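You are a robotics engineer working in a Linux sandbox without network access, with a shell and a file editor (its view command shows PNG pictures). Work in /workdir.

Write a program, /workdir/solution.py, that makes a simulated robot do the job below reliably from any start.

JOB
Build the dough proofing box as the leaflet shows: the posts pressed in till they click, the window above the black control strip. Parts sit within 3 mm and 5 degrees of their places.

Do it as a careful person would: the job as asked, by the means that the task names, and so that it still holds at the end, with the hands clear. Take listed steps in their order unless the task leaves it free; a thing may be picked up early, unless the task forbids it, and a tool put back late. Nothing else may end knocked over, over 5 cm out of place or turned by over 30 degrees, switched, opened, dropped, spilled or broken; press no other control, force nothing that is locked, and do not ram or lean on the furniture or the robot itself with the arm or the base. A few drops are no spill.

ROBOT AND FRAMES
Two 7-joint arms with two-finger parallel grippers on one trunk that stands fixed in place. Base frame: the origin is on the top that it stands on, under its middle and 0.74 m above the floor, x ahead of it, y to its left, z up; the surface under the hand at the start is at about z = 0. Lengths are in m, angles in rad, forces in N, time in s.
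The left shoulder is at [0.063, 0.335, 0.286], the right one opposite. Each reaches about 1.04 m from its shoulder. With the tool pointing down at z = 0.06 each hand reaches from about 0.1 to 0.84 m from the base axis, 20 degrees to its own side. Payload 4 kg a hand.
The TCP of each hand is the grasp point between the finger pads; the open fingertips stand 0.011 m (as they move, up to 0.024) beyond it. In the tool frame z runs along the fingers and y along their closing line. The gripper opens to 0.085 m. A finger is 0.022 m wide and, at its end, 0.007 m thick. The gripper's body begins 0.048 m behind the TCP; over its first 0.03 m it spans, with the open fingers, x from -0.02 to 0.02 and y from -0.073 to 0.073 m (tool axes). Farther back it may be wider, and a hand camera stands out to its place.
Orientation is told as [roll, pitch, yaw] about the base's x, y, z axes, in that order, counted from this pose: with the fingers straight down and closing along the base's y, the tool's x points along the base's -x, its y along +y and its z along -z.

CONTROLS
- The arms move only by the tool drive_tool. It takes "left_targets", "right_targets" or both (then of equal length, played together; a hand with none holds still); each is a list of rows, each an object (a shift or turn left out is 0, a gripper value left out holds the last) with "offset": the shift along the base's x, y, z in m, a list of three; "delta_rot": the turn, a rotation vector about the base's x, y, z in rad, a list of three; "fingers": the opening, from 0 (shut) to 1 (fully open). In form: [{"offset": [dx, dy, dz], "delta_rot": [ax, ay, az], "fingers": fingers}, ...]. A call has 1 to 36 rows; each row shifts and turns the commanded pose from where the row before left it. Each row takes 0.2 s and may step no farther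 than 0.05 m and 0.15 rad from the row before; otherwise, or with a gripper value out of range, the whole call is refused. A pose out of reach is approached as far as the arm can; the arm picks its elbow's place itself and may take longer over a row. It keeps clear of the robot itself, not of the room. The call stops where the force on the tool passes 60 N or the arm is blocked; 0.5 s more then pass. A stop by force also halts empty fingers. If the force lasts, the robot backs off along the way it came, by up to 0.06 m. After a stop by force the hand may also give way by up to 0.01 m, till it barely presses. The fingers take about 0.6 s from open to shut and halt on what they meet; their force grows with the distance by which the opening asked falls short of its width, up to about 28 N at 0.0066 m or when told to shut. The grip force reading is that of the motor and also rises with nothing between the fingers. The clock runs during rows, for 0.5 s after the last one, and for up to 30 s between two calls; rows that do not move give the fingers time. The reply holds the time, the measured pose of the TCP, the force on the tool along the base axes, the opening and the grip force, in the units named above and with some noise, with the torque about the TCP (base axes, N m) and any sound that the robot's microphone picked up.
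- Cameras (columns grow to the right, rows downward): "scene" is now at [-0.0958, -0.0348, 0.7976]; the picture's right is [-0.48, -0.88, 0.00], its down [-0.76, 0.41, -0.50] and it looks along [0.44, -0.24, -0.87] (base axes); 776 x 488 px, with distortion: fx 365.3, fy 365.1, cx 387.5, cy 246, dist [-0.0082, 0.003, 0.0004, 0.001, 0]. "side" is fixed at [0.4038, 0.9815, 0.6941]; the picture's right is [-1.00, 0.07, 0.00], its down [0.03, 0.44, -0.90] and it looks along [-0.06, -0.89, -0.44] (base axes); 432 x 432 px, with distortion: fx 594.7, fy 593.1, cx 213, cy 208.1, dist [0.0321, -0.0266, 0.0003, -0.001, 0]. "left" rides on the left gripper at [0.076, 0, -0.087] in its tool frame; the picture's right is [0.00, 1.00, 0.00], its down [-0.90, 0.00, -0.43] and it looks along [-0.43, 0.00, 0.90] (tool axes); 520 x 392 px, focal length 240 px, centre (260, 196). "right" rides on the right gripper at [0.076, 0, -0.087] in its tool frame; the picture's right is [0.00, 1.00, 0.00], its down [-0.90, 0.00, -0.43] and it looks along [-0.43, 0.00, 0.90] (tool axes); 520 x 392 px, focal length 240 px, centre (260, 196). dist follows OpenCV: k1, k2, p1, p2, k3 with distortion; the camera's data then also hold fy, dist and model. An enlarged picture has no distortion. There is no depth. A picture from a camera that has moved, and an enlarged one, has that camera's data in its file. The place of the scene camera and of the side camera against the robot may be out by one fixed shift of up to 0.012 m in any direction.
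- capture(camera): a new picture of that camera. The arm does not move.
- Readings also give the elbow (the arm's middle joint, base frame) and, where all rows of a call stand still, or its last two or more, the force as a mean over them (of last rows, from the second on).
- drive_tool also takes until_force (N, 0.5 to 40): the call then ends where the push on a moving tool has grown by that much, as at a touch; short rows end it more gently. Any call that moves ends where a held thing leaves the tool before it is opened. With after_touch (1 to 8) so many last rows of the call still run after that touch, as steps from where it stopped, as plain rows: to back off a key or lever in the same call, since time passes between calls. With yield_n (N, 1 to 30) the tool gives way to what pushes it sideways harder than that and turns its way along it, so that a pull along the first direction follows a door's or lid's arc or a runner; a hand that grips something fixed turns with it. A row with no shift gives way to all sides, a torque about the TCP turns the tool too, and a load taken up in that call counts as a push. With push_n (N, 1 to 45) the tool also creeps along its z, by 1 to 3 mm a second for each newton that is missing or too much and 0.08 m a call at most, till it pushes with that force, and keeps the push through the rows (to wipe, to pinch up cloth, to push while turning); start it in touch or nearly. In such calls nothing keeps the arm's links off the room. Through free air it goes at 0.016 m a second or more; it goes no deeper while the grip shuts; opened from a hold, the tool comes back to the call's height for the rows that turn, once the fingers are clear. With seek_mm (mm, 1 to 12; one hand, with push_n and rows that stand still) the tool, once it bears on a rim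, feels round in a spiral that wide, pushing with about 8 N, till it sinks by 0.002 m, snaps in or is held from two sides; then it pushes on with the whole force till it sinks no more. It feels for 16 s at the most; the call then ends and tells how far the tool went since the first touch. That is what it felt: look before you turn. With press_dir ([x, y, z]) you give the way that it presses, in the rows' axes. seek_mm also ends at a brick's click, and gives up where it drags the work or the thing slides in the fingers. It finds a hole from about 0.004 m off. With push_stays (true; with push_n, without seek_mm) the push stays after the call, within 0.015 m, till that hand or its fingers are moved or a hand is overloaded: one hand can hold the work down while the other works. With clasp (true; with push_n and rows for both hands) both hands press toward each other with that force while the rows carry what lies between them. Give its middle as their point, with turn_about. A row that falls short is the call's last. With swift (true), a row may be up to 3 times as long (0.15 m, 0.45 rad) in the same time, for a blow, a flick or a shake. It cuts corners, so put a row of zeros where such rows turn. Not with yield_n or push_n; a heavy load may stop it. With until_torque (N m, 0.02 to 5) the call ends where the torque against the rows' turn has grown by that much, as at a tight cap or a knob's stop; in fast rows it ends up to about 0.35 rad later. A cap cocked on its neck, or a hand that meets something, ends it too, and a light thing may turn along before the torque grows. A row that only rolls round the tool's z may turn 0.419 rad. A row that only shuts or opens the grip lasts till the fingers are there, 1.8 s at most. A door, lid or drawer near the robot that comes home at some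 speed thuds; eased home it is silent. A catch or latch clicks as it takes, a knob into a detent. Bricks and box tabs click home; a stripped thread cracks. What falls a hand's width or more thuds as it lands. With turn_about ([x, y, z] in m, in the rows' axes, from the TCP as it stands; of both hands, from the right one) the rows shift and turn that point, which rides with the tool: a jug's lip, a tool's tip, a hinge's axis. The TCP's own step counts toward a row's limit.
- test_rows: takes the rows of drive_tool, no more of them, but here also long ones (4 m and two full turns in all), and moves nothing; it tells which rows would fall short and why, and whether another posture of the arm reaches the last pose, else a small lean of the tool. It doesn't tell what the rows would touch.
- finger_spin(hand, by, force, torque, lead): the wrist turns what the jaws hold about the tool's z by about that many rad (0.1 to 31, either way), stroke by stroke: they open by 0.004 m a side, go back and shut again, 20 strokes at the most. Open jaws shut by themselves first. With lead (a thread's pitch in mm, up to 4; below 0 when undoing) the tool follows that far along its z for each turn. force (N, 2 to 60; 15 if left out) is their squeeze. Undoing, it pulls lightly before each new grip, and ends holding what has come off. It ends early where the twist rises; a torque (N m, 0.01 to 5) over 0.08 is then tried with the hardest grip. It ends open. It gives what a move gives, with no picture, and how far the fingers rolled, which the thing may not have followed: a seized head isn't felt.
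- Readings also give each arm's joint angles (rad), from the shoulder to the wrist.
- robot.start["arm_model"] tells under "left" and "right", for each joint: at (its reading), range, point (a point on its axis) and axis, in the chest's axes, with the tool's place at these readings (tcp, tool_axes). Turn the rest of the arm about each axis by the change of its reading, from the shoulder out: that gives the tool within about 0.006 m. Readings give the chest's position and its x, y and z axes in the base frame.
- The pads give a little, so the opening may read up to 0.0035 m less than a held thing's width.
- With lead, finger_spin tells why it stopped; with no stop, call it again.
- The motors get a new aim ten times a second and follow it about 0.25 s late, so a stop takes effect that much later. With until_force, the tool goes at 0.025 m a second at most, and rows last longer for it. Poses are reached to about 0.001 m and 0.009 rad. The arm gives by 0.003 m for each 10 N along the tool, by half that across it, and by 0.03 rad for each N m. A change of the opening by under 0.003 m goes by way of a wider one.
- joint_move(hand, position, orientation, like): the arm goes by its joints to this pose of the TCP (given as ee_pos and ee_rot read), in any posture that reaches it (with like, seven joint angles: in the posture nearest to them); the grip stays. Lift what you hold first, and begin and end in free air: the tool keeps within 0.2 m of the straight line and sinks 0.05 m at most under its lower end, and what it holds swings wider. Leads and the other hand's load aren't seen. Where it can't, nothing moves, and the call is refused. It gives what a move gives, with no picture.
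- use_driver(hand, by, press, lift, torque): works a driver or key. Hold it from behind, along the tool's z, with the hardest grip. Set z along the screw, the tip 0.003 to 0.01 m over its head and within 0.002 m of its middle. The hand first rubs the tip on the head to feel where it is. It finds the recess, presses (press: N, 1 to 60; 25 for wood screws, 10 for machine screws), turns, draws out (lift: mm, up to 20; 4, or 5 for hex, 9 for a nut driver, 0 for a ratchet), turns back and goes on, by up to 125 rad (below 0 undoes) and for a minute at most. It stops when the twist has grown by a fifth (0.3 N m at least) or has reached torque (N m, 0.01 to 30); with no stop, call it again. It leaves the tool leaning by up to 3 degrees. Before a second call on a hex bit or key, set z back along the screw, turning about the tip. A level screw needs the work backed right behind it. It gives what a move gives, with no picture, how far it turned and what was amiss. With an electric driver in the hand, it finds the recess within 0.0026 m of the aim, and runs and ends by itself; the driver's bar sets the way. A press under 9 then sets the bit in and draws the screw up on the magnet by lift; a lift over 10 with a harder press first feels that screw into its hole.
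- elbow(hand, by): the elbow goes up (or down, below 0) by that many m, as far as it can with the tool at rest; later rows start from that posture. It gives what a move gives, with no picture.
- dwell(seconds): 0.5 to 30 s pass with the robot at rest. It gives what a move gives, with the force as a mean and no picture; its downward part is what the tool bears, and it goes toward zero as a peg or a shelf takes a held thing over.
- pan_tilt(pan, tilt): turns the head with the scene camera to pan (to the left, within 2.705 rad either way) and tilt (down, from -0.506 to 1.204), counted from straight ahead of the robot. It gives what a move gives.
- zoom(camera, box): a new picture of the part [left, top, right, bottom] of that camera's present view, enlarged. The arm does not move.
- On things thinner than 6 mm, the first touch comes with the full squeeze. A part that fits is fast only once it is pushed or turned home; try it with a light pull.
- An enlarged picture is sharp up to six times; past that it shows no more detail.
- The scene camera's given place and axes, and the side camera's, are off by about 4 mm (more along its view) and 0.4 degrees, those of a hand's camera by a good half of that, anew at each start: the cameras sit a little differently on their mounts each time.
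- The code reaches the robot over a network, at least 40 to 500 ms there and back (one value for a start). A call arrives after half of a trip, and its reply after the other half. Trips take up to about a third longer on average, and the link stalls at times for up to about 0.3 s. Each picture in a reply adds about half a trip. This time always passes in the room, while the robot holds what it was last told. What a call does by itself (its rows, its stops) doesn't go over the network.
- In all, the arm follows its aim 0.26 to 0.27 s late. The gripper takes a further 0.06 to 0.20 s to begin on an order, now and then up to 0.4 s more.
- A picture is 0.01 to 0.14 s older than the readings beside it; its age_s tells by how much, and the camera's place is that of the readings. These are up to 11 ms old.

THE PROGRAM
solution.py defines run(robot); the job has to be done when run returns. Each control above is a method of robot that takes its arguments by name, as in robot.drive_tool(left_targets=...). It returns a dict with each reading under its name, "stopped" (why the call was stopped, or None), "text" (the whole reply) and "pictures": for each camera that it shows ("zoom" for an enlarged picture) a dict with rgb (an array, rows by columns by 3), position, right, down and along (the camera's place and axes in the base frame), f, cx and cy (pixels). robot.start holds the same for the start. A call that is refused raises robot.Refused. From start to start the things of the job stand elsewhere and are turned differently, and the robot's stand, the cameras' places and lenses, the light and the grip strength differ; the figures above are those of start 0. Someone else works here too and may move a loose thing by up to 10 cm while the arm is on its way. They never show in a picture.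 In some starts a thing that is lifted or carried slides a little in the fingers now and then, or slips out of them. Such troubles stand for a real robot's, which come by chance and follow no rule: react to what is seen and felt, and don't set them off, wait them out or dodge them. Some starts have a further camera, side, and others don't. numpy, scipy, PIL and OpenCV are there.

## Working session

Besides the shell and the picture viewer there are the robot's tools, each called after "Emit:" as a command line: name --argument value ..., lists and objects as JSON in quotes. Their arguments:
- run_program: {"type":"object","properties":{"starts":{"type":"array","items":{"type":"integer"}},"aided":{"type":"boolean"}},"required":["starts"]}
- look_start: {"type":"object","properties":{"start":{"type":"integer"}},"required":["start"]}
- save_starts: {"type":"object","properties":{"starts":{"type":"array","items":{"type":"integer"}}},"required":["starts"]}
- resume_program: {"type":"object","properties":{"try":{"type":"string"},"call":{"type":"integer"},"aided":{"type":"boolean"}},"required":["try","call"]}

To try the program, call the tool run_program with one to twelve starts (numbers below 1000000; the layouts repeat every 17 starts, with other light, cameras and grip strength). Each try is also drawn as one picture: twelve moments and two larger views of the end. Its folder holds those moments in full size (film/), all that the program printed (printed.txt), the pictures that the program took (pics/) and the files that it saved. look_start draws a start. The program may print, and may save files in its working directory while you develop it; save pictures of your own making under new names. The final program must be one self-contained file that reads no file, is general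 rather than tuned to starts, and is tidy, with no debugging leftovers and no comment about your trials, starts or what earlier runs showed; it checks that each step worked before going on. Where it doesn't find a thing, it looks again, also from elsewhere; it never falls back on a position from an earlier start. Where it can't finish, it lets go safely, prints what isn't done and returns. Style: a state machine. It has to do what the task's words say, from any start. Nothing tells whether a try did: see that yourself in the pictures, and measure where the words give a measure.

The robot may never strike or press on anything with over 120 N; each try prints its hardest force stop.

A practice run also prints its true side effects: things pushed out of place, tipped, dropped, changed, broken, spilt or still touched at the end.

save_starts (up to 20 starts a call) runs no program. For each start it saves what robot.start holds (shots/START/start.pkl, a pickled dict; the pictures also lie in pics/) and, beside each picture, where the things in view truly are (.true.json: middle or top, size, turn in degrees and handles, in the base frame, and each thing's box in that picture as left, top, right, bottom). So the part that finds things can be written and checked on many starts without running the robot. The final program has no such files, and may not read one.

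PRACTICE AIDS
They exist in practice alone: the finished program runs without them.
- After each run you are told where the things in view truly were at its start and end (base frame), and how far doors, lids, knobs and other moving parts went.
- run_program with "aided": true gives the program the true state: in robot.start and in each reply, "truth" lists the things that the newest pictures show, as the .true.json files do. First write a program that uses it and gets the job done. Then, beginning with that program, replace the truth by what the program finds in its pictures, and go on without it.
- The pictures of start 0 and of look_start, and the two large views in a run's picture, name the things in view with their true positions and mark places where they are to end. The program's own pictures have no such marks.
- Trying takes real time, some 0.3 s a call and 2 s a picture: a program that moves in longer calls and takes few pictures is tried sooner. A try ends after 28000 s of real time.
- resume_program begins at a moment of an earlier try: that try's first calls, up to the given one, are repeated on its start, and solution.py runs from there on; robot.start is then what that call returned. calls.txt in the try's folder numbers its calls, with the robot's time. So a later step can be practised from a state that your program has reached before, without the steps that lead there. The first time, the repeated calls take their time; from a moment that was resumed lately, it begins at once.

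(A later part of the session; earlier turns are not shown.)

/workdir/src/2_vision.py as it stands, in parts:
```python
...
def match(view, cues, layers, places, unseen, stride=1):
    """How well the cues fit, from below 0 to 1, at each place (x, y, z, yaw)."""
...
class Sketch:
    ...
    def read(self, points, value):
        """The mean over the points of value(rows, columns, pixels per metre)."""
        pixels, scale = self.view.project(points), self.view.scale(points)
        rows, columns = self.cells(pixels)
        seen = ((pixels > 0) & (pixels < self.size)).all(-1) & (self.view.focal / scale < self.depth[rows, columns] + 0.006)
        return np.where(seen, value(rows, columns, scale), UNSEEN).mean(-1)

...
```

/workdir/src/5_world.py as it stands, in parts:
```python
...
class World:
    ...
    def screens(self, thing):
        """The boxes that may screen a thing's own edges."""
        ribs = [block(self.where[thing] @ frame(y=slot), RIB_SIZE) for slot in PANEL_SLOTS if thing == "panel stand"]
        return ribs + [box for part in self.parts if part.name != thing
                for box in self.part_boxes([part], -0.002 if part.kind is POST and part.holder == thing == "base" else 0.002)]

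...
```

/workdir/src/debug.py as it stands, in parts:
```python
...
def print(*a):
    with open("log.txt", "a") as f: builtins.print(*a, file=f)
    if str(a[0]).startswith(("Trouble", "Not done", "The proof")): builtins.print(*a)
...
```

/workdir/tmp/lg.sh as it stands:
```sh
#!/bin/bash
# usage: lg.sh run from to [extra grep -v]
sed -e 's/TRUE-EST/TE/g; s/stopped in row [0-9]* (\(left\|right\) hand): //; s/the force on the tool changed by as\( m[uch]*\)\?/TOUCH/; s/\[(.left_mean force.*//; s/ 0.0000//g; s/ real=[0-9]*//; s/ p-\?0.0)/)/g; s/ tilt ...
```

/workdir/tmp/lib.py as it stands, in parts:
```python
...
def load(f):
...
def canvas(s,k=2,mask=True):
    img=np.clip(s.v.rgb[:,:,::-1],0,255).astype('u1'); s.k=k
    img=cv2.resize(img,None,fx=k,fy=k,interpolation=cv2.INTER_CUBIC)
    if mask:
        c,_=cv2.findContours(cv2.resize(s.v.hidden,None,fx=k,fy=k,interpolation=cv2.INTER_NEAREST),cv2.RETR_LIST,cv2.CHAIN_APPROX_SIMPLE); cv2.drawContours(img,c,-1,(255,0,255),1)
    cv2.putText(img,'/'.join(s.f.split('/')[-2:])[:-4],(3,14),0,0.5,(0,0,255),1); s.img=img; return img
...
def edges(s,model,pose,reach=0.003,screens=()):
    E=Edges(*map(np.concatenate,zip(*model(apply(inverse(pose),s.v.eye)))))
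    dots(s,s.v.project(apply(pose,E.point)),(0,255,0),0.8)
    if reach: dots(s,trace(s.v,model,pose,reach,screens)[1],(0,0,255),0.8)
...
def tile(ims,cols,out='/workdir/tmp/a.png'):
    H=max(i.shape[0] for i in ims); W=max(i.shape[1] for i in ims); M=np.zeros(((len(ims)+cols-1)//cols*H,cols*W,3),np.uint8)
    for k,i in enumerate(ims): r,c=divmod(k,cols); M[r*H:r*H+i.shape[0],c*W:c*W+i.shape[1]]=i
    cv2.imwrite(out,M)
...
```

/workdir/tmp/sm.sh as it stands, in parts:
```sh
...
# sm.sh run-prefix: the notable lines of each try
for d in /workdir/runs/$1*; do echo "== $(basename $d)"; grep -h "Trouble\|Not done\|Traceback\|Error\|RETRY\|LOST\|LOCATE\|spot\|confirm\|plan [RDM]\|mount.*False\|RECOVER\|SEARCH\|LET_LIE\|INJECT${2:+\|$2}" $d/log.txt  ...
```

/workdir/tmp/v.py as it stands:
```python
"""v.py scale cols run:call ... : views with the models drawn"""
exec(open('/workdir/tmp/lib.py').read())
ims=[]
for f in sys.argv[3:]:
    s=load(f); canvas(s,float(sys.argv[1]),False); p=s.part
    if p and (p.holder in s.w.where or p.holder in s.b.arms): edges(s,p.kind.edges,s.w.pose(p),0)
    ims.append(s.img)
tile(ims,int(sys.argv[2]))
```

View /workdir/tmp/a.png

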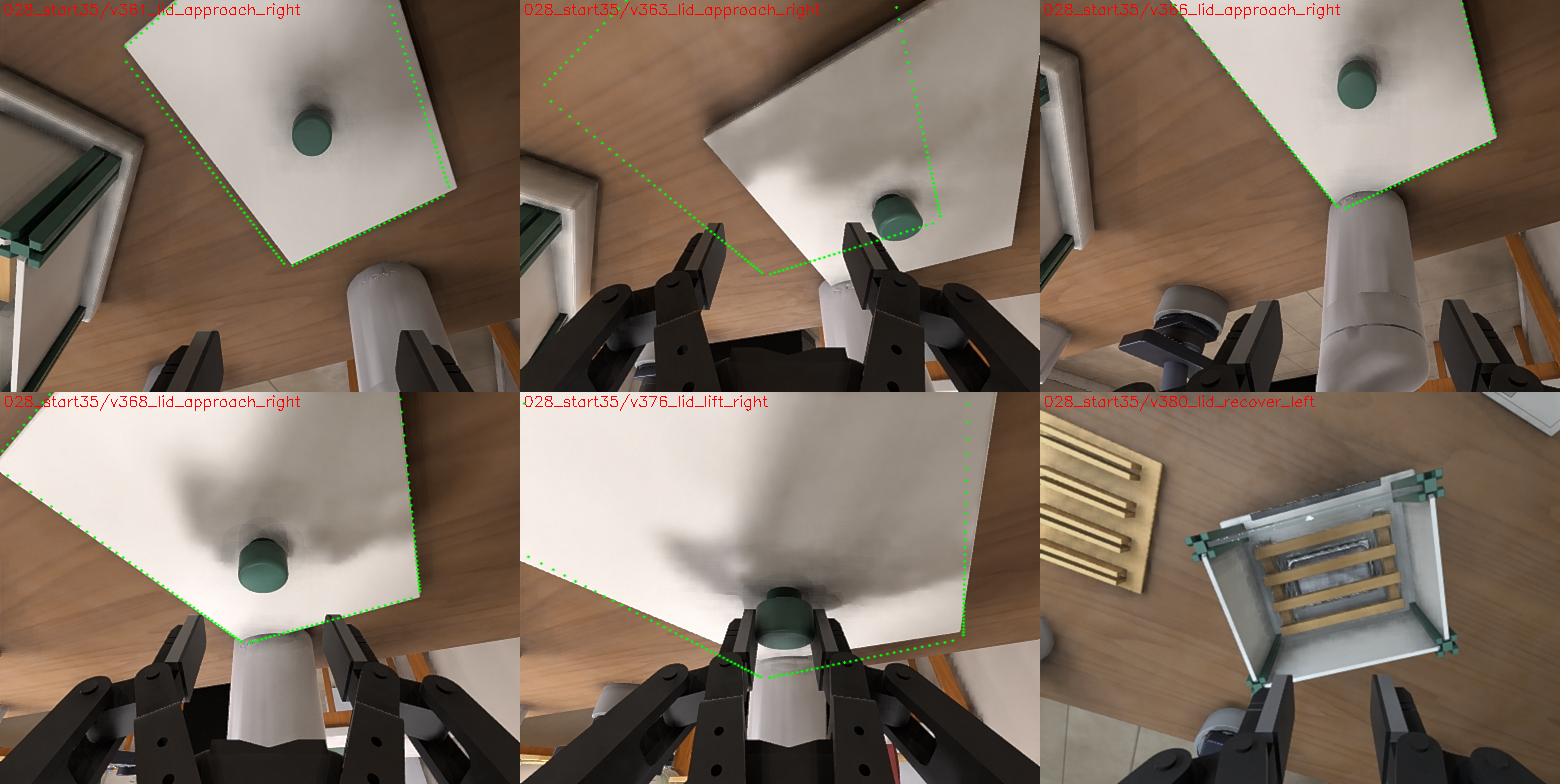

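```bash
cd /workdir && bash tmp/lg.sh 028_start56 66 100 | head -40; python3 tmp/v.py 1 2 028_start56:069 028_start56:071 028_start56:078 028_start56:081
```

```text
 #69 measure rack 1.00/220 [ 2.3 1.6 -0.6 -4.1] TE(-0.7 -0.2 0.6 y-0.5)
 #69 find rack 0.025 0.80 (0.6173 -0.3283 y-154.2) TE(0.2 -0.4 0.0 y-0.8)
 #69 measure rack 1.00/220 [ 0.9 -0.2 -0.6 -4.1] TE(-0.7 -0.2 0.6 y-0.5)
 #71 measure rack 0.09/17 [ 0. 1.1 -0. -32.3] TE(51.2 7.6 0.0 y-0.7)
 #71 find rack 0.025 0.68 (0.5967 -0.3448 y-150.2) TE(26.6 -1.2 0.0 y-6.8)
 #71 measure rack 0.88/154 [ 0.3 2.2 -0.6 -112.6] TE(26.6 -0.4 0.6 y-0.4)
 #73 r (0.5974 -0.3457 0.0386 y-156.5 p-0.1) F [0.2, -1.0, 0.8] T [-0.04, -0.02, 0.0] op 0.0494 
 #76 r (0.5974 -0.3468 0.0389 y-156.5 p-0.1) F [-0.6, 0.0, 0.4] T [-0.06, 0.0, -0.01] op 0.0432 
#76 t=142 LIFT rack
 #78 hold 0.88 nominal TE(27.0 0.0 -0.5 y-0.5) fit TE(27.1 -0.4 0.2 y-0.5) p-0.0
#78 t=144 CARRY rack
 seat (0.0000 0.0340 y180.0) hand (0.3583 -0.0159 0.1399 y62.1 p-0.1)
#80 t=157 ALIGN rack
 #81 measure base 0.26/15 [-0. 0. -0.1 0.3] TE(-0.6 0.4 0.6 y-0.4)
Trouble: the base isn't where it was
#81 t=157 RECOVER rack
 #85 measure base 1.00/174 [-0.8 -0.1 -0.1 -2.4] TE(0.1 0.5 0.6 y-0.3)
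 #85 find base 0.025 0.94 (0.3583 -0.0153 y-117.6) TE(0.7 0.0 0.5 y-0.4)
 #85 measure base 1.00/174 [ 0.6 -0.5 -0.1 -2.4] TE(0.1 0.5 0.6 y-0.3)
#85 t=169 CARRY rack
 seat (0.0000 0.0340 y180.0) hand (0.3586 -0.0155 0.1398 y62.2 p0.3)
#88 t=182 ALIGN rack
 #89 measure base 0.32/18 [-2. -0.2 0.3 0.9] TE(2.1 0.7 0.2 y-0.3)
Trouble: the base isn't where it was
#89 t=182 RECOVER rack
 #93 measure base 1.00/174 [-0.1 0.1 -0.3 0.4] TE(0.2 0.4 0.8 y-0.3)
 #93 find base 0.025 0.92 (0.3586 -0.0146 y-117.7) TE(1.5 0.1 0.5 y-0.3)
 #93 measure base 1.00/174 [ 1.3 -0.4 -0.3 0.4] TE(0.2 0.4 0.8 y-0.3)
#93 t=194 CARRY rack
 seat (0.0000 0.0340 y180.0) hand (0.3574 -0.0162 0.1386 y62.5 p-0.2)
#96 t=207 ALIGN rack
 #97 measure base 0.47/27 [ 0.7 -0.3 -0. 1.3] TE(-0.5 0.7 0.5 y-0.4)
Trouble: the base isn't where it was
#97 t=207 RECOVER rack
```

View /workdir/tmp/a.png

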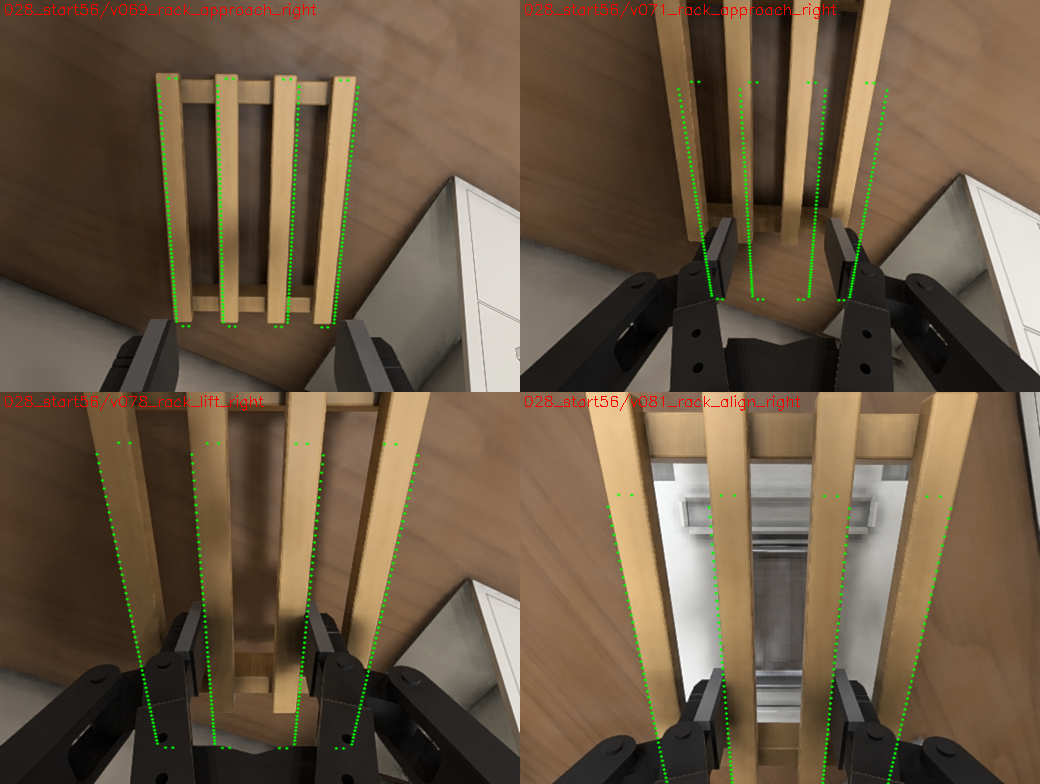

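```bash
cd /workdir && python3 - <<'E'
import glob,re,collections
S=collections.defaultdict(list)
for d in sorted(glob.glob('runs/02[78]*')):
    st=''
    for l in open(d+'/log.txt'):
        m=re.match(r'#\d+ t=\S+ real=\S+ (\w+) (.*)',l)
        if m: st=m.group(1); part=m.group(2).rstrip(' 1234')
        m=re.match(r'\s+#(\d+) hold (\S+) .*fit\s+(TRUE-EST\(.*\))? ?p(\S+)',l)
        if m and 'panel' not in part and part!='window': S[part,st].append((float(m.group(2)),d[-2:]+':'+m.group(1),m.group(3),m.group(4)))
for k,v in S.items():
    v.sort(); print(k,len(v),[x[0] for x in v[::max(1,len(v)//6)]])
    for x in v[:4]:
        if x[0]<0.8: print('    ',x)
E
grep -h "placed" runs/02[78]*/log.txt | grep -v "post" | sed 's/TRUE-EST/TE/' | sort | awk '{print}' | cut -c1-110 | head -90
```

```text
('pan', 'LIFT') 16 [0.48, 0.66, 0.78, 0.85, 0.85, 0.9, 0.95, 0.98]
     (0.48, '46:334', 'TRUE-EST(2.6 -0.3 0.8 y-0.0 tilt2)', '-0.4')
     (0.55, '46:245', 'TRUE-EST(-0.9 0.4 1.9 y0.4 tilt6)', '-0.2')
     (0.66, '56:52', 'TRUE-EST(-0.2 0.4 -0.1 y0.3 tilt0)', '0.0')
     (0.76, '54:96', 'TRUE-EST(1.6 0.4 2.9 y-0.3 tilt13)', '1.9')
('pan', 'ALIGN') 15 [0.64, 0.82, 0.87, 0.87, 0.9, 0.94, 0.95, 0.98]
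     (0.64, '46:337', 'TRUE-EST(2.2 -0.6 1.2 y-0.3 tilt4)', '-0.4')
     (0.73, '46:248', 'TRUE-EST(-2.1 0.3 -0.6 y-0.2 tilt4)', '-3.3')
('rack', 'LIFT') 14 [0.64, 0.85, 0.88, 0.92, 0.97, 0.99, 1.0]
     (0.64, '38:81', 'TRUE-EST(0.1 0.3 -0.1 y-0.0 tilt0)', '-0.4')
     (0.67, '55:82', 'TRUE-EST(-0.8 -0.2 0.3 y-0.0 tilt0)', '-0.1')
('rack', 'ALIGN') 19 [0.2, 0.22, 0.38, 0.85, 0.92, 0.95, 0.99]
     (0.2, '56:192', 'TRUE-EST(25.1 -0.6 -8.1 y0.4 tilt12)', '-0.0')
     (0.21, '56:214', 'TRUE-EST(24.7 -0.6 -8.5 y0.4 tilt11)', '-0.0')
     (0.21, '56:228', 'TRUE-EST(25.6 0.0 -8.2 y0.1 tilt10)', '-0.0')
     (0.22, '56:199', 'TRUE-EST(25.3 -0.8 -8.3 y-0.1 tilt11)', '-0.0')
('post', 'LIFT') 50 [0.71, 0.79, 0.83, 0.86, 0.89, 0.93, 1.0]
     (0.71, '38:106', 'TRUE-EST(0.7 0.2 0.0 y-0.3 tilt0)', '-0.2')
     (0.73, '35:194', 'TRUE-EST(-2.1 0.1 0.5 y-0.1 tilt0)', '-0.0')
     (0.75, '54:172', 'TRUE-EST(0.6 -0.8 -0.8 y-0.2 tilt0)', '0.0')
     (0.76, '55:106', 'TRUE-EST(-0.4 0.0 -1.2 y-0.4 tilt0)', '-0.1')
('post', 'ALIGN') 48 [0.34, 0.83, 0.89, 0.92, 0.95, 0.99]
     (0.34, '38:191', 'TRUE-EST(0.2 -0.9 0.7 y0.5 tilt1)', '-0.1')
     (0.37, '38:135', 'TRUE-EST(0.9 0.4 -0.2 y0.5 tilt0)', '0.2')
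     (0.38, '38:109', 'TRUE-EST(0.7 -0.6 -0.2 y0.1 tilt0)', '-0.2')
     (0.57, '55:134', 'TRUE-EST(-0.6 -0.0 -0.1 y0.0 tilt0)', '-0.2')
('post', 'SEAT') 3 [0.85, 0.89, 1.0]
('lid', 'LIFT') 12 [0.43, 0.8, 0.96, 1.0, 1.0, 1.0]
     (0.43, '35:376', 'TRUE-EST(-0.5 0.4 0.4 y0.3 tilt7)', '0.2')
     (0.78, '54:439', 'TRUE-EST(-0.6 -0.4 -1.9 y0.3 tilt0)', '-0.0')
('lid', 'ALIGN') 18 [0.06, 0.08, 0.45, 0.9, 1.0, 1.0]
     (0.06, '35:411', 'TRUE-EST(-5.8 3.1 7.6 y14.6 tilt57)', '0.2')
     (0.07, '35:399', 'TRUE-EST(-5.2 3.8 8.5 y15.0 tilt57)', '0.2')
     (0.07, '35:405', 'TRUE-EST(-6.0 3.4 8.4 y14.5 tilt57)', '0.2')
     (0.08, '35:417', 'TRUE-EST(-5.7 3.8 7.8 y14.5 tilt58)', '0.2')
('lid', 'SEAT') 7 [0.06, 0.07, 0.08, 0.08, 0.09, 0.1, 1.0]
     (0.06, '35:427', 'TRUE-EST(-6.3 3.7 7.7 y14.2 tilt57)', '0.2')
     (0.07, '35:433', 'TRUE-EST(-6.4 3.9 7.2 y14.5 tilt57)', '0.2')
     (0.08, '35:415', 'TRUE-EST(-5.9 4.1 8.2 y14.6 tilt58)', '0.2')
     (0.08, '35:421', 'TRUE-EST(-5.6 3.2 8.2 y13.8 tilt57)', '0.2')
('rack', 'SEAT') 7 [0.2, 0.2, 0.23, 0.23, 0.28, 0.34, 0.34]
     (0.2, '56:218', 'TRUE-EST(25.5 -0.7 -8.6 y-0.4 tilt11)', '-0.0')
     (0.2, '56:225', 'TRUE-EST(26.0 -0.3 -8.3 y0.1 tilt10)', '-0.0')
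     (0.23, '56:196', 'TRUE-EST(25.2 0.1 -7.3 y-0.1 tilt11)', '-0.0')
     (0.23, '56:232', 'TRUE-EST(25.7 -0.6 -7.5 y-0.3 tilt9)', '-0.0')
    placed back panel  TE(-0.9 -0.2 -0.3 y-0.0 tilt0) fit 0.81/91 [-0.   0.1 -0.1 -1.9]
    placed back panel  TE(-0.9 0.5 -0.3 y0.2 tilt0) fit 1.00/112 [ 0.  -0.  -0.1  0.1]
    placed back panel  TE(-1.8 -0.3 -0.3 y-0.1 tilt0) fit 1.00/112 [ 0.  -0.2  0.   1.4]
    placed back panel  TE(0.2 -0.0 -0.3 y0.4 tilt0) fit 1.00/112 [ 0.  -0.   0.   3.7]
    placed back panel  TE(0.2 -0.1 -0.3 y0.2 tilt0) fit 1.00/112 [-0.   0.3  0.   0.1]
    placed back panel  TE(0.5 0.2 -0.3 y0.5 tilt0) fit 0.77/86 [-0.  -0.   0.   2.2]
    placed back panel  TE(0.5 0.5 -0.3 y0.3 tilt0) fit 1.00/112 [-0.   0.   0.   1.9]
    placed back panel  TE(0.9 0.2 -0.3 y-0.3 tilt0) fit 1.00/112 [-0.   0.3 -0.   0.8]
    placed back panel  TE(0.9 0.5 -0.3 y0.1 tilt0) fit 1.00/112 [-0.   0.2  0.   1.5]
    placed back panel  TE(1.1 -0.4 -0.3 y0.2 tilt0) fit 1.00/112 [ 0.  -0.1  0.   2.2]
    placed back panel  TE(1.3 -1.0 -0.3 y-0.4 tilt0) fit 1.00/112 [-0.   0.2  0.   1.7]
    placed back panel  TE(1.7 0.3 -0.3 y0.4 tilt0) fit 1.00/112 [-0.   0.3  0.   0.3]
    placed lid  TE(-0.5 -0.2 0.0 y-0.2 tilt0) fit 1.00/138 [ 0.3 -0.1  0.2 -4.1]
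    placed lid  TE(-0.9 1.0 0.0 y-0.1 tilt0) fit 1.00/150 [-1.9  0.5  0.3 -1.2]
    placed lid  TE(-1.1 -0.8 0.0 y0.0 tilt0) fit 1.00/150 [-0.4 -1.1  0.3  3.1]
    placed lid  TE(0.1 -1.5 0.0 y-0.3 tilt0) fit 1.00/142 [-0.7 -1.4  0.5  4.1]
    placed lid  TE(0.2 -0.3 0.0 y0.6 tilt0) fit 1.00/142 [ 1.4 -0.1  0.2  3. ]
    placed lid  TE(0.2 1.0 0.0 y-0.5 tilt0) fit 1.00/150 [ 0.3  0.8  0.2 -1.3]
    placed lid  TE(0.4 0.3 0.0 y0.3 tilt0) fit 1.00/146 [0.6 0.2 0.4 1.9]
    placed lid  TE(0.7 1.1 0.0 y0.1 tilt0) fit 1.00/150 [ 0.   1.4  0.4 -0. ]
    placed lid  TE(0.8 -1.1 0.0 y-0.5 tilt0) fit 1.00/139 [ 0.9 -0.5  0.3 -0.7]
    placed lid  TE(0.8 -1.3 0.0 y0.3 tilt0) fit 1.00/135 [ 1.3 -0.7  0.2  3. ]
    placed lid  TE(1.8 -0.9 0.0 y0.0 tilt0) fit 1.00/122 [ 1.8 -0.8  0.2 -0.2]
    placed pan  TE(-0.1 -0.0 0.0 y-0.6 tilt0) fit 0.72/65 [ 1.   0.2 -0.2 -1. ]
    placed pan  TE(-0.3 0.0 0.0 y0.1 tilt0) fit 0.90/81 [ 0.4 -0.  -0.3 -1.8]
    placed pan  TE(-0.4 0.2 0.0 y0.1 tilt0) fit 0.89/80 [-0.3  0.1 -0.2 -2.9]
    placed pan  TE(-0.4 0.5 0.0 y0.0 tilt0) fit 0.49/44 [-1.2  2.  -0.1 -1.6]
    placed pan  TE(-0.6 -1.1 0.0 y0.6 tilt0) fit 0.60/54 [-2.   1.5 -0.3 13.7]
    placed pan  TE(-1.3 0.3 0.0 y0.4 tilt0) fit 0.73/66 [-0.6  0.5 -0.2 -2.9]
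    placed pan  TE(-1.4 -0.8 0.0 y-0.8 tilt0) fit 0.77/69 [-0.2  0.8  0.2 -5.6]
    placed pan  TE(-1.5 -0.0 0.0 y-0.4 tilt0) fit 0.81/73 [-0.9  0.8 -0.2  9.3]
    placed pan  TE(0.0 1.4 0.0 y-0.3 tilt0) fit 0.93/84 [ 0.1  0.4 -0.1 -5.6]
    placed pan  TE(0.3 0.1 0.0 y0.9 tilt0) fit 0.87/78 [ 0.5  0.1 -0.   6.7]
    placed pan  TE(0.4 0.1 0.0 y-0.2 tilt0) fit 0.70/63 [-0.2 -0.7 -0.  -4.9]
    placed pan  TE(0.5 -0.2 0.0 y0.1 tilt0) fit 0.86/77 [-0.1 -0.  -0.2 -3.9]
    placed pan  TE(0.5 0.8 0.0 y-0.7 tilt0) fit 0.71/64 [ 1.  -0.8 -0.2 -8.3]
    placed pan  TE(1.0 -0.9 0.0 y-0.7 tilt0) fit 0.76/68 [-0.3  0.5  0.1 -8.9]
    placed pan  TE(1.3 0.6 0.0 y0.1 tilt0) fit 0.92/83 [ 0.1  0.  -0.1 -2.2]
    placed rack  TE(-0.5 0.6 0.0 y0.1 tilt0) fit 1.00/224 [-0.1  0.1 -1.  -0.5]
    placed rack  TE(-0.6 0.1 0.0 y0.1 tilt0) fit 1.00/228 [-0.4  0.2 -1.1 -1.5]
    placed rack  TE(-0.6 0.6 0.0 y-0.2 tilt0) fit 1.00/232 [-0.4 -0.2 -1.1  0.1]
    placed rack  TE(-0.9 -1.0 0.0 y0.4 tilt0) fit 1.00/224 [-0.9 -0.7 -0.9  2.2]
    placed rack  TE(-1.1 0.4 0.0 y-0.6 tilt0) fit 1.00/230 [ 0.1  0.7 -1.1 -4.6]
    placed rack  TE(-1.2 0.6 0.0 y-0.3 tilt0) fit 1.00/224 [-0.9 -0.1 -1.  -0.5]
    placed rack  TE(-1.3 -0.4 0.0 y0.2 tilt0) fit 0.99/230 [-0.3 -0.4 -1.   3.6]
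    placed rack  TE(-1.7 -0.6 0.0 y-0.1 tilt0) fit 1.00/219 [-1.  -0.5 -0.6 -2.7]
    placed rack  TE(0.2 0.8 0.0 y0.1 tilt0) fit 1.00/232 [ 0.6  0.4 -1.2  2.4]
    placed rack  TE(0.2 0.8 0.0 y0.4 tilt0) fit 1.00/231 [-0.3  0.8 -1.4  2. ]
    placed rack  TE(0.4 -0.2 0.0 y0.3 tilt0) fit 1.00/232 [ 0.4 -0.2 -1.2 -1.2]
    placed rack  TE(1.0 0.6 0.0 y0.1 tilt0) fit 1.00/226 [-0.   0.9 -0.9 -0.9]
    placed side panel 1  TE(-0.5 0.2 -0.3 y-0.4 tilt0) fit 0.82/61 [-0.   0.3 -0.  -6. ]
    placed side panel 1  TE(-0.9 -1.0 -0.3 y-0.6 tilt0) fit 1.00/76 [-0.   0.3  0.   0.9]
    placed side panel 1  TE(-1.2 -0.5 -0.3 y-0.1 tilt0) fit 1.00/74 [-0.   0.7  0.   2.2]
    placed side panel 1  TE(-1.6 0.5 -0.3 y0.0 tilt0) fit 1.00/76 [ 0.  -0.2  0.   0.8]
    placed side panel 1  TE(0.2 -0.3 -0.3 y0.2 tilt0) fit 1.00/76 [-0.  -0.5  0.  -0.7]
    placed side panel 1  TE(0.2 1.1 -0.3 y0.4 tilt0) fit 1.00/76 [ 0.  -0.4  0.   1.4]
    placed side panel 1  TE(0.6 -0.7 -0.3 y0.3 tilt0) fit 1.00/76 [-0.   0.3  0.   1.8]
    placed side panel 1  TE(0.6 0.2 -0.3 y0.2 tilt0) fit 1.00/76 [-0.  -0.4  0.  -0.7]
    placed side panel 1  TE(0.9 0.6 -0.3 y-0.5 tilt0) fit 1.00/76 [-0.  -0.4  0.  -0. ]
    placed side panel 1  TE(1.0 -0.3 -0.3 y0.4 tilt0) fit 1.00/76 [-0.   0.2 -0.   1.6]
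    placed side panel 1  TE(1.0 0.8 -0.3 y0.1 tilt0) fit 1.00/76 [-0.   0.5  0.   1. ]
    placed side panel 1  TE(1.3 -0.1 -0.3 y-0.2 tilt0) fit 1.00/76 [ 0.  -0.5  0.   2. ]
    placed side panel 2  TE(-0.2 -0.2 -0.3 y0.3 tilt0) fit 1.00/76 [ 0.  -0.5  0.   1.6]
    placed side panel 2  TE(-0.2 -0.4 -0.3 y0.4 tilt0) fit 1.00/76 [-0.  -0.4 -0.  -0.9]
    placed side panel 2  TE(-0.4 1.0 -0.3 y0.1 tilt0) fit 1.00/73 [-0.   0.5 -0.   1.1]
    placed side panel 2  TE(-1.0 -0.8 -0.3 y-0.1 tilt0) fit 1.00/76 [-0.   0.5  0.   1.2]
    placed side panel 2  TE(-1.4 0.2 -0.3 y0.0 tilt0) fit 1.00/76 [ 0.  -0.2  0.   1.6]
    placed side panel 2  TE(0.4 0.3 -0.3 y-0.4 tilt0) fit 0.77/51 [-0.   0.4 -0.  -8. ]
    placed side panel 2  TE(0.6 0.3 -0.3 y-0.3 tilt0) fit 1.00/76 [-0.  -0.4  0.  -0. ]
    placed side panel 2  TE(0.7 -0.6 -0.3 y-0.5 tilt0) fit 1.00/74 [ 0.   0.1 -0.   0.9]
    placed side panel 2  TE(0.7 0.9 -0.3 y0.4 tilt0) fit 1.00/76 [ 0.  -0.5  0.   2.2]
    placed side panel 2  TE(0.8 -0.7 -0.3 y0.3 tilt0) fit 1.00/73 [ 0.   0.1 -0.   5.9]
    placed side panel 2  TE(1.6 1.1 -0.3 y0.2 tilt0) fit 0.96/66 [ 0.   0.7 -0.  -3.8]
    placed side panel 2  TE(1.7 0.3 -0.3 y-0.5 tilt0) fit 1.00/76 [ 0.  -0.6  0.   1.8]
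    placed window  TE(-0.2 0.1 -0.3 y0.0 tilt0) fit 0.98/110 [ 0.  -0.5 -0.   2.1]
    placed window  TE(-0.4 1.1 -0.3 y0.3 tilt0) fit 0.95/106 [ 0.   0.4 -0.   0. ]
    placed window  TE(-0.5 -0.2 -0.3 y0.4 tilt0) fit 0.63/71 [ 0.   1.1 -0.  -8.5]
    placed window  TE(-0.7 0.3 -0.3 y0.3 tilt0) fit 0.72/81 [-0.   0.2 -0.   0.3]
    placed window  TE(-0.9 0.2 -0.3 y0.1 tilt0) fit 0.43/42 [ 0.  -1.4  0.  24.8]
    placed window  TE(-1.3 -1.2 -0.3 y-0.1 tilt0) fit 0.91/102 [ 0.  -0.7 -0.   4. ]
    placed window  TE(-1.5 0.4 -0.3 y0.0 tilt0) fit 0.82/92 [ 0.   0.1 -0.  -5.2]
    placed window  TE(0.7 0.9 -0.3 y-0.4 tilt0) fit 0.83/93 [-0.  -0.3  0.  -3.4]
    placed window  TE(0.9 0.3 -0.3 y-0.5 tilt0) fit 0.80/90 [ 0.   0.3 -0.   2.5]
    placed window  TE(1.0 -0.1 -0.3 y-0.5 tilt0) fit 0.71/75 [-0.  -0.4 -0.  -7.2]
    placed window  TE(1.1 0.1 -0.3 y-0.2 tilt0) fit 0.94/105 [ 0.  -0.1 -0.  -1.7]
    placed window  TE(1.7 0.2 -0.3 y-0.3 tilt0) fit 0.55/62 [ -0.1  -1.7   0.  -32.9]
```

```bash
cd /workdir && ls runs/028_start46/v0[5-9]*check* runs/028*/v*window_check* | cut -c1-70 | head -20; grep -B1 -A0 "placed window.*fit 0.[45]\|placed pan.*fit 0.[46]" runs/02[78]*/log.txt | cut -c1-120; python3 tmp/v.py 1 3 028_start38:109 028_start38:081 028_start55:082 028_start56:052 028_start55:134 028_start46:245
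```

```text
runs/028_start35/v359_window_check_right.pkl
runs/028_start36/v326_window_check_left.pkl
runs/028_start38/v332_window_check_left.pkl
runs/028_start43/v317_window_check_right.pkl
runs/028_start44/v330_window_check_right.pkl
runs/028_start45/v329_window_check_left.pkl
runs/028_start46/v067_pan_check_right.pkl
runs/028_start46/v638_window_check_right.pkl
runs/028_start47/v413_window_check_right.pkl
runs/028_start49/v463_window_check_left.pkl
runs/028_start54/v424_window_check_right.pkl
runs/028_start55/v356_window_check_left.pkl
runs/028_start46/log.txt-    #67 measure base 1.00/124 [-1.1  0.2  0.1 -0. ]  TRUE-EST(0.2 -0.5 0.4 y-0.4 tilt0)
runs/028_start46/log.txt:    placed pan  TRUE-EST(-0.6 -1.1 0.0 y0.6 tilt0) fit 0.60/54 [-2.   1.5 -0.3 13.7]
--
runs/028_start46/log.txt-    #257 measure base 1.00/111 [ 1.1 -0.1  0.5 -3.2]  TRUE-EST(-0.2 0.2 -0.0 y0.0 tilt0)
runs/028_start46/log.txt:    placed pan  TRUE-EST(-0.4 0.5 0.0 y0.0 tilt0) fit 0.49/44 [-1.2  2.  -0.1 -1.6]
--
runs/028_start46/log.txt-    #638 measure base 0.15/16 [ 4.6  3.8  0.2 43.7]  TRUE-EST(-41.3 -2.1 0.3 y-7.9 tilt0)
runs/028_start46/log.txt:    placed window  TRUE-EST(-0.9 0.2 -0.3 y0.1 tilt0) fit 0.43/42 [ 0.  -1.4  0.  24.8]
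--
runs/028_start55/log.txt-    #356 measure base 0.32/56 [-3.2  0.7  0.2 15. ]  TRUE-EST(13.5 1.3 0.3 y0.1 tilt0)
runs/028_start55/log.txt:    placed window  TRUE-EST(1.7 0.2 -0.3 y-0.3 tilt0) fit 0.55/62 [ -0.1  -1.7   0.  -32.9]
```

View /workdir/tmp/a.png

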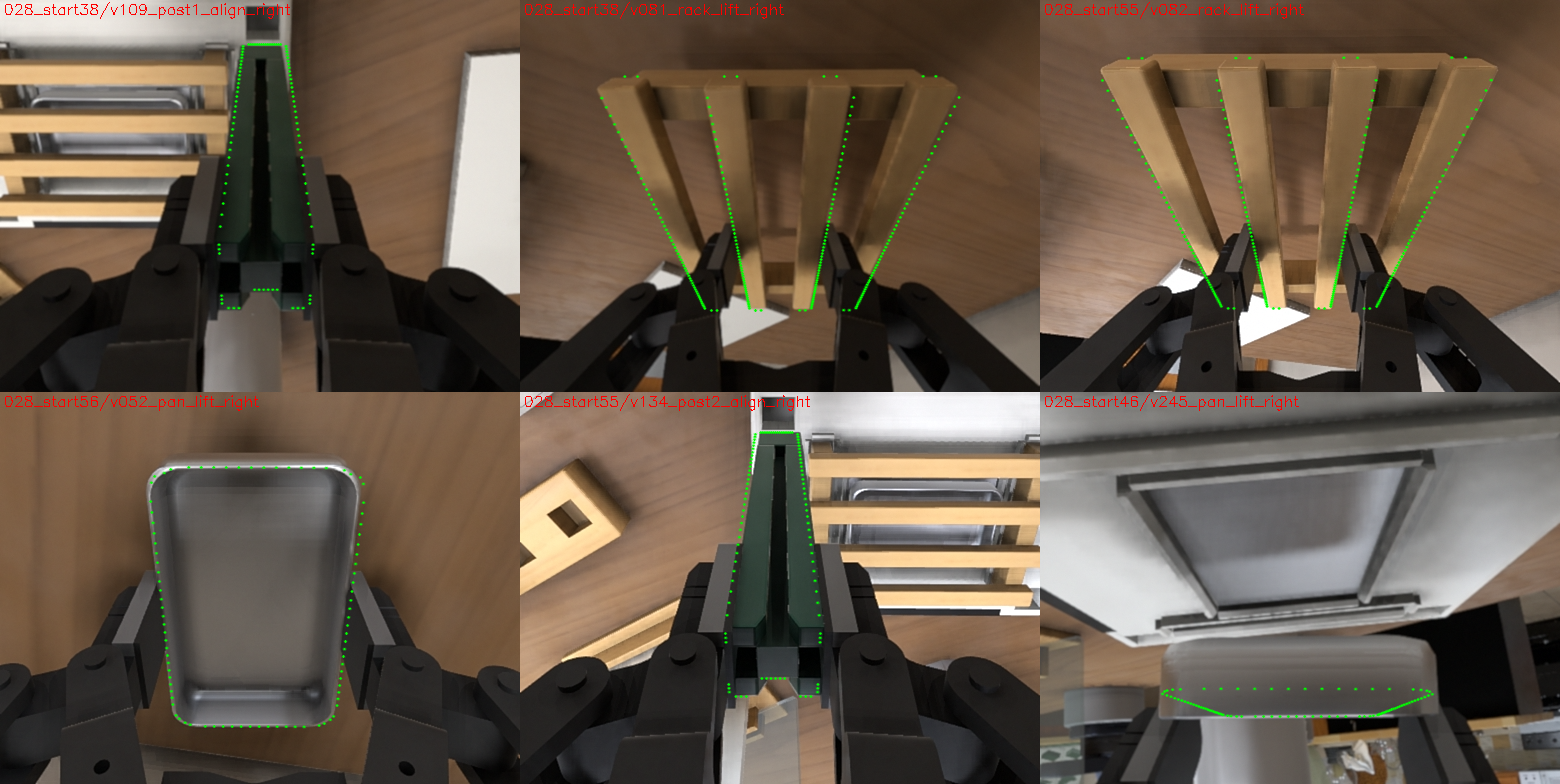

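```bash
cd /workdir && ls runs/028_start46/ | grep "^v" | sed -n '14,32p' | tr '\n' ' '; cat > tmp/e1.py <<'E'
exec(open('/workdir/tmp/lib.py').read())
ims=[]
for f in sys.argv[1:]:
    s=load(f); canvas(s,1.5,False); p=s.part
    pose=s.w.where['base']@p.seats[0]
    edges(s,p.kind.edges,pose,0.003,s.w.screens(p.name)); ims.append(s.img)
tile(ims,2)
E
python3 tmp/e1.py 028_start46:067 028_start46:257 028_start46:638 028_start55:356
```

```text
v043_pan_calibrate_right.pkl v045_pan_approach_right.pkl v047_pan_approach_right.pkl v055_pan_lift_right.pkl v057_pan_align_right.pkl v058_pan_align_right.pkl v067_pan_check_right.pkl v071_pan_locate_right.pkl v074_pan_locate_right.pkl v077_pan_locate_right.pkl v080_pan_locate_right.pkl v083_pan_locate_right.pkl v086_pan_locate_right.pkl v089_pan_locate_right.pkl v092_pan_locate_right.pkl v095_pan_locate_right.pkl v098_pan_locate_right.pkl v101_pan_locate_right.pkl v104_pan_locate_right.pkl 
```

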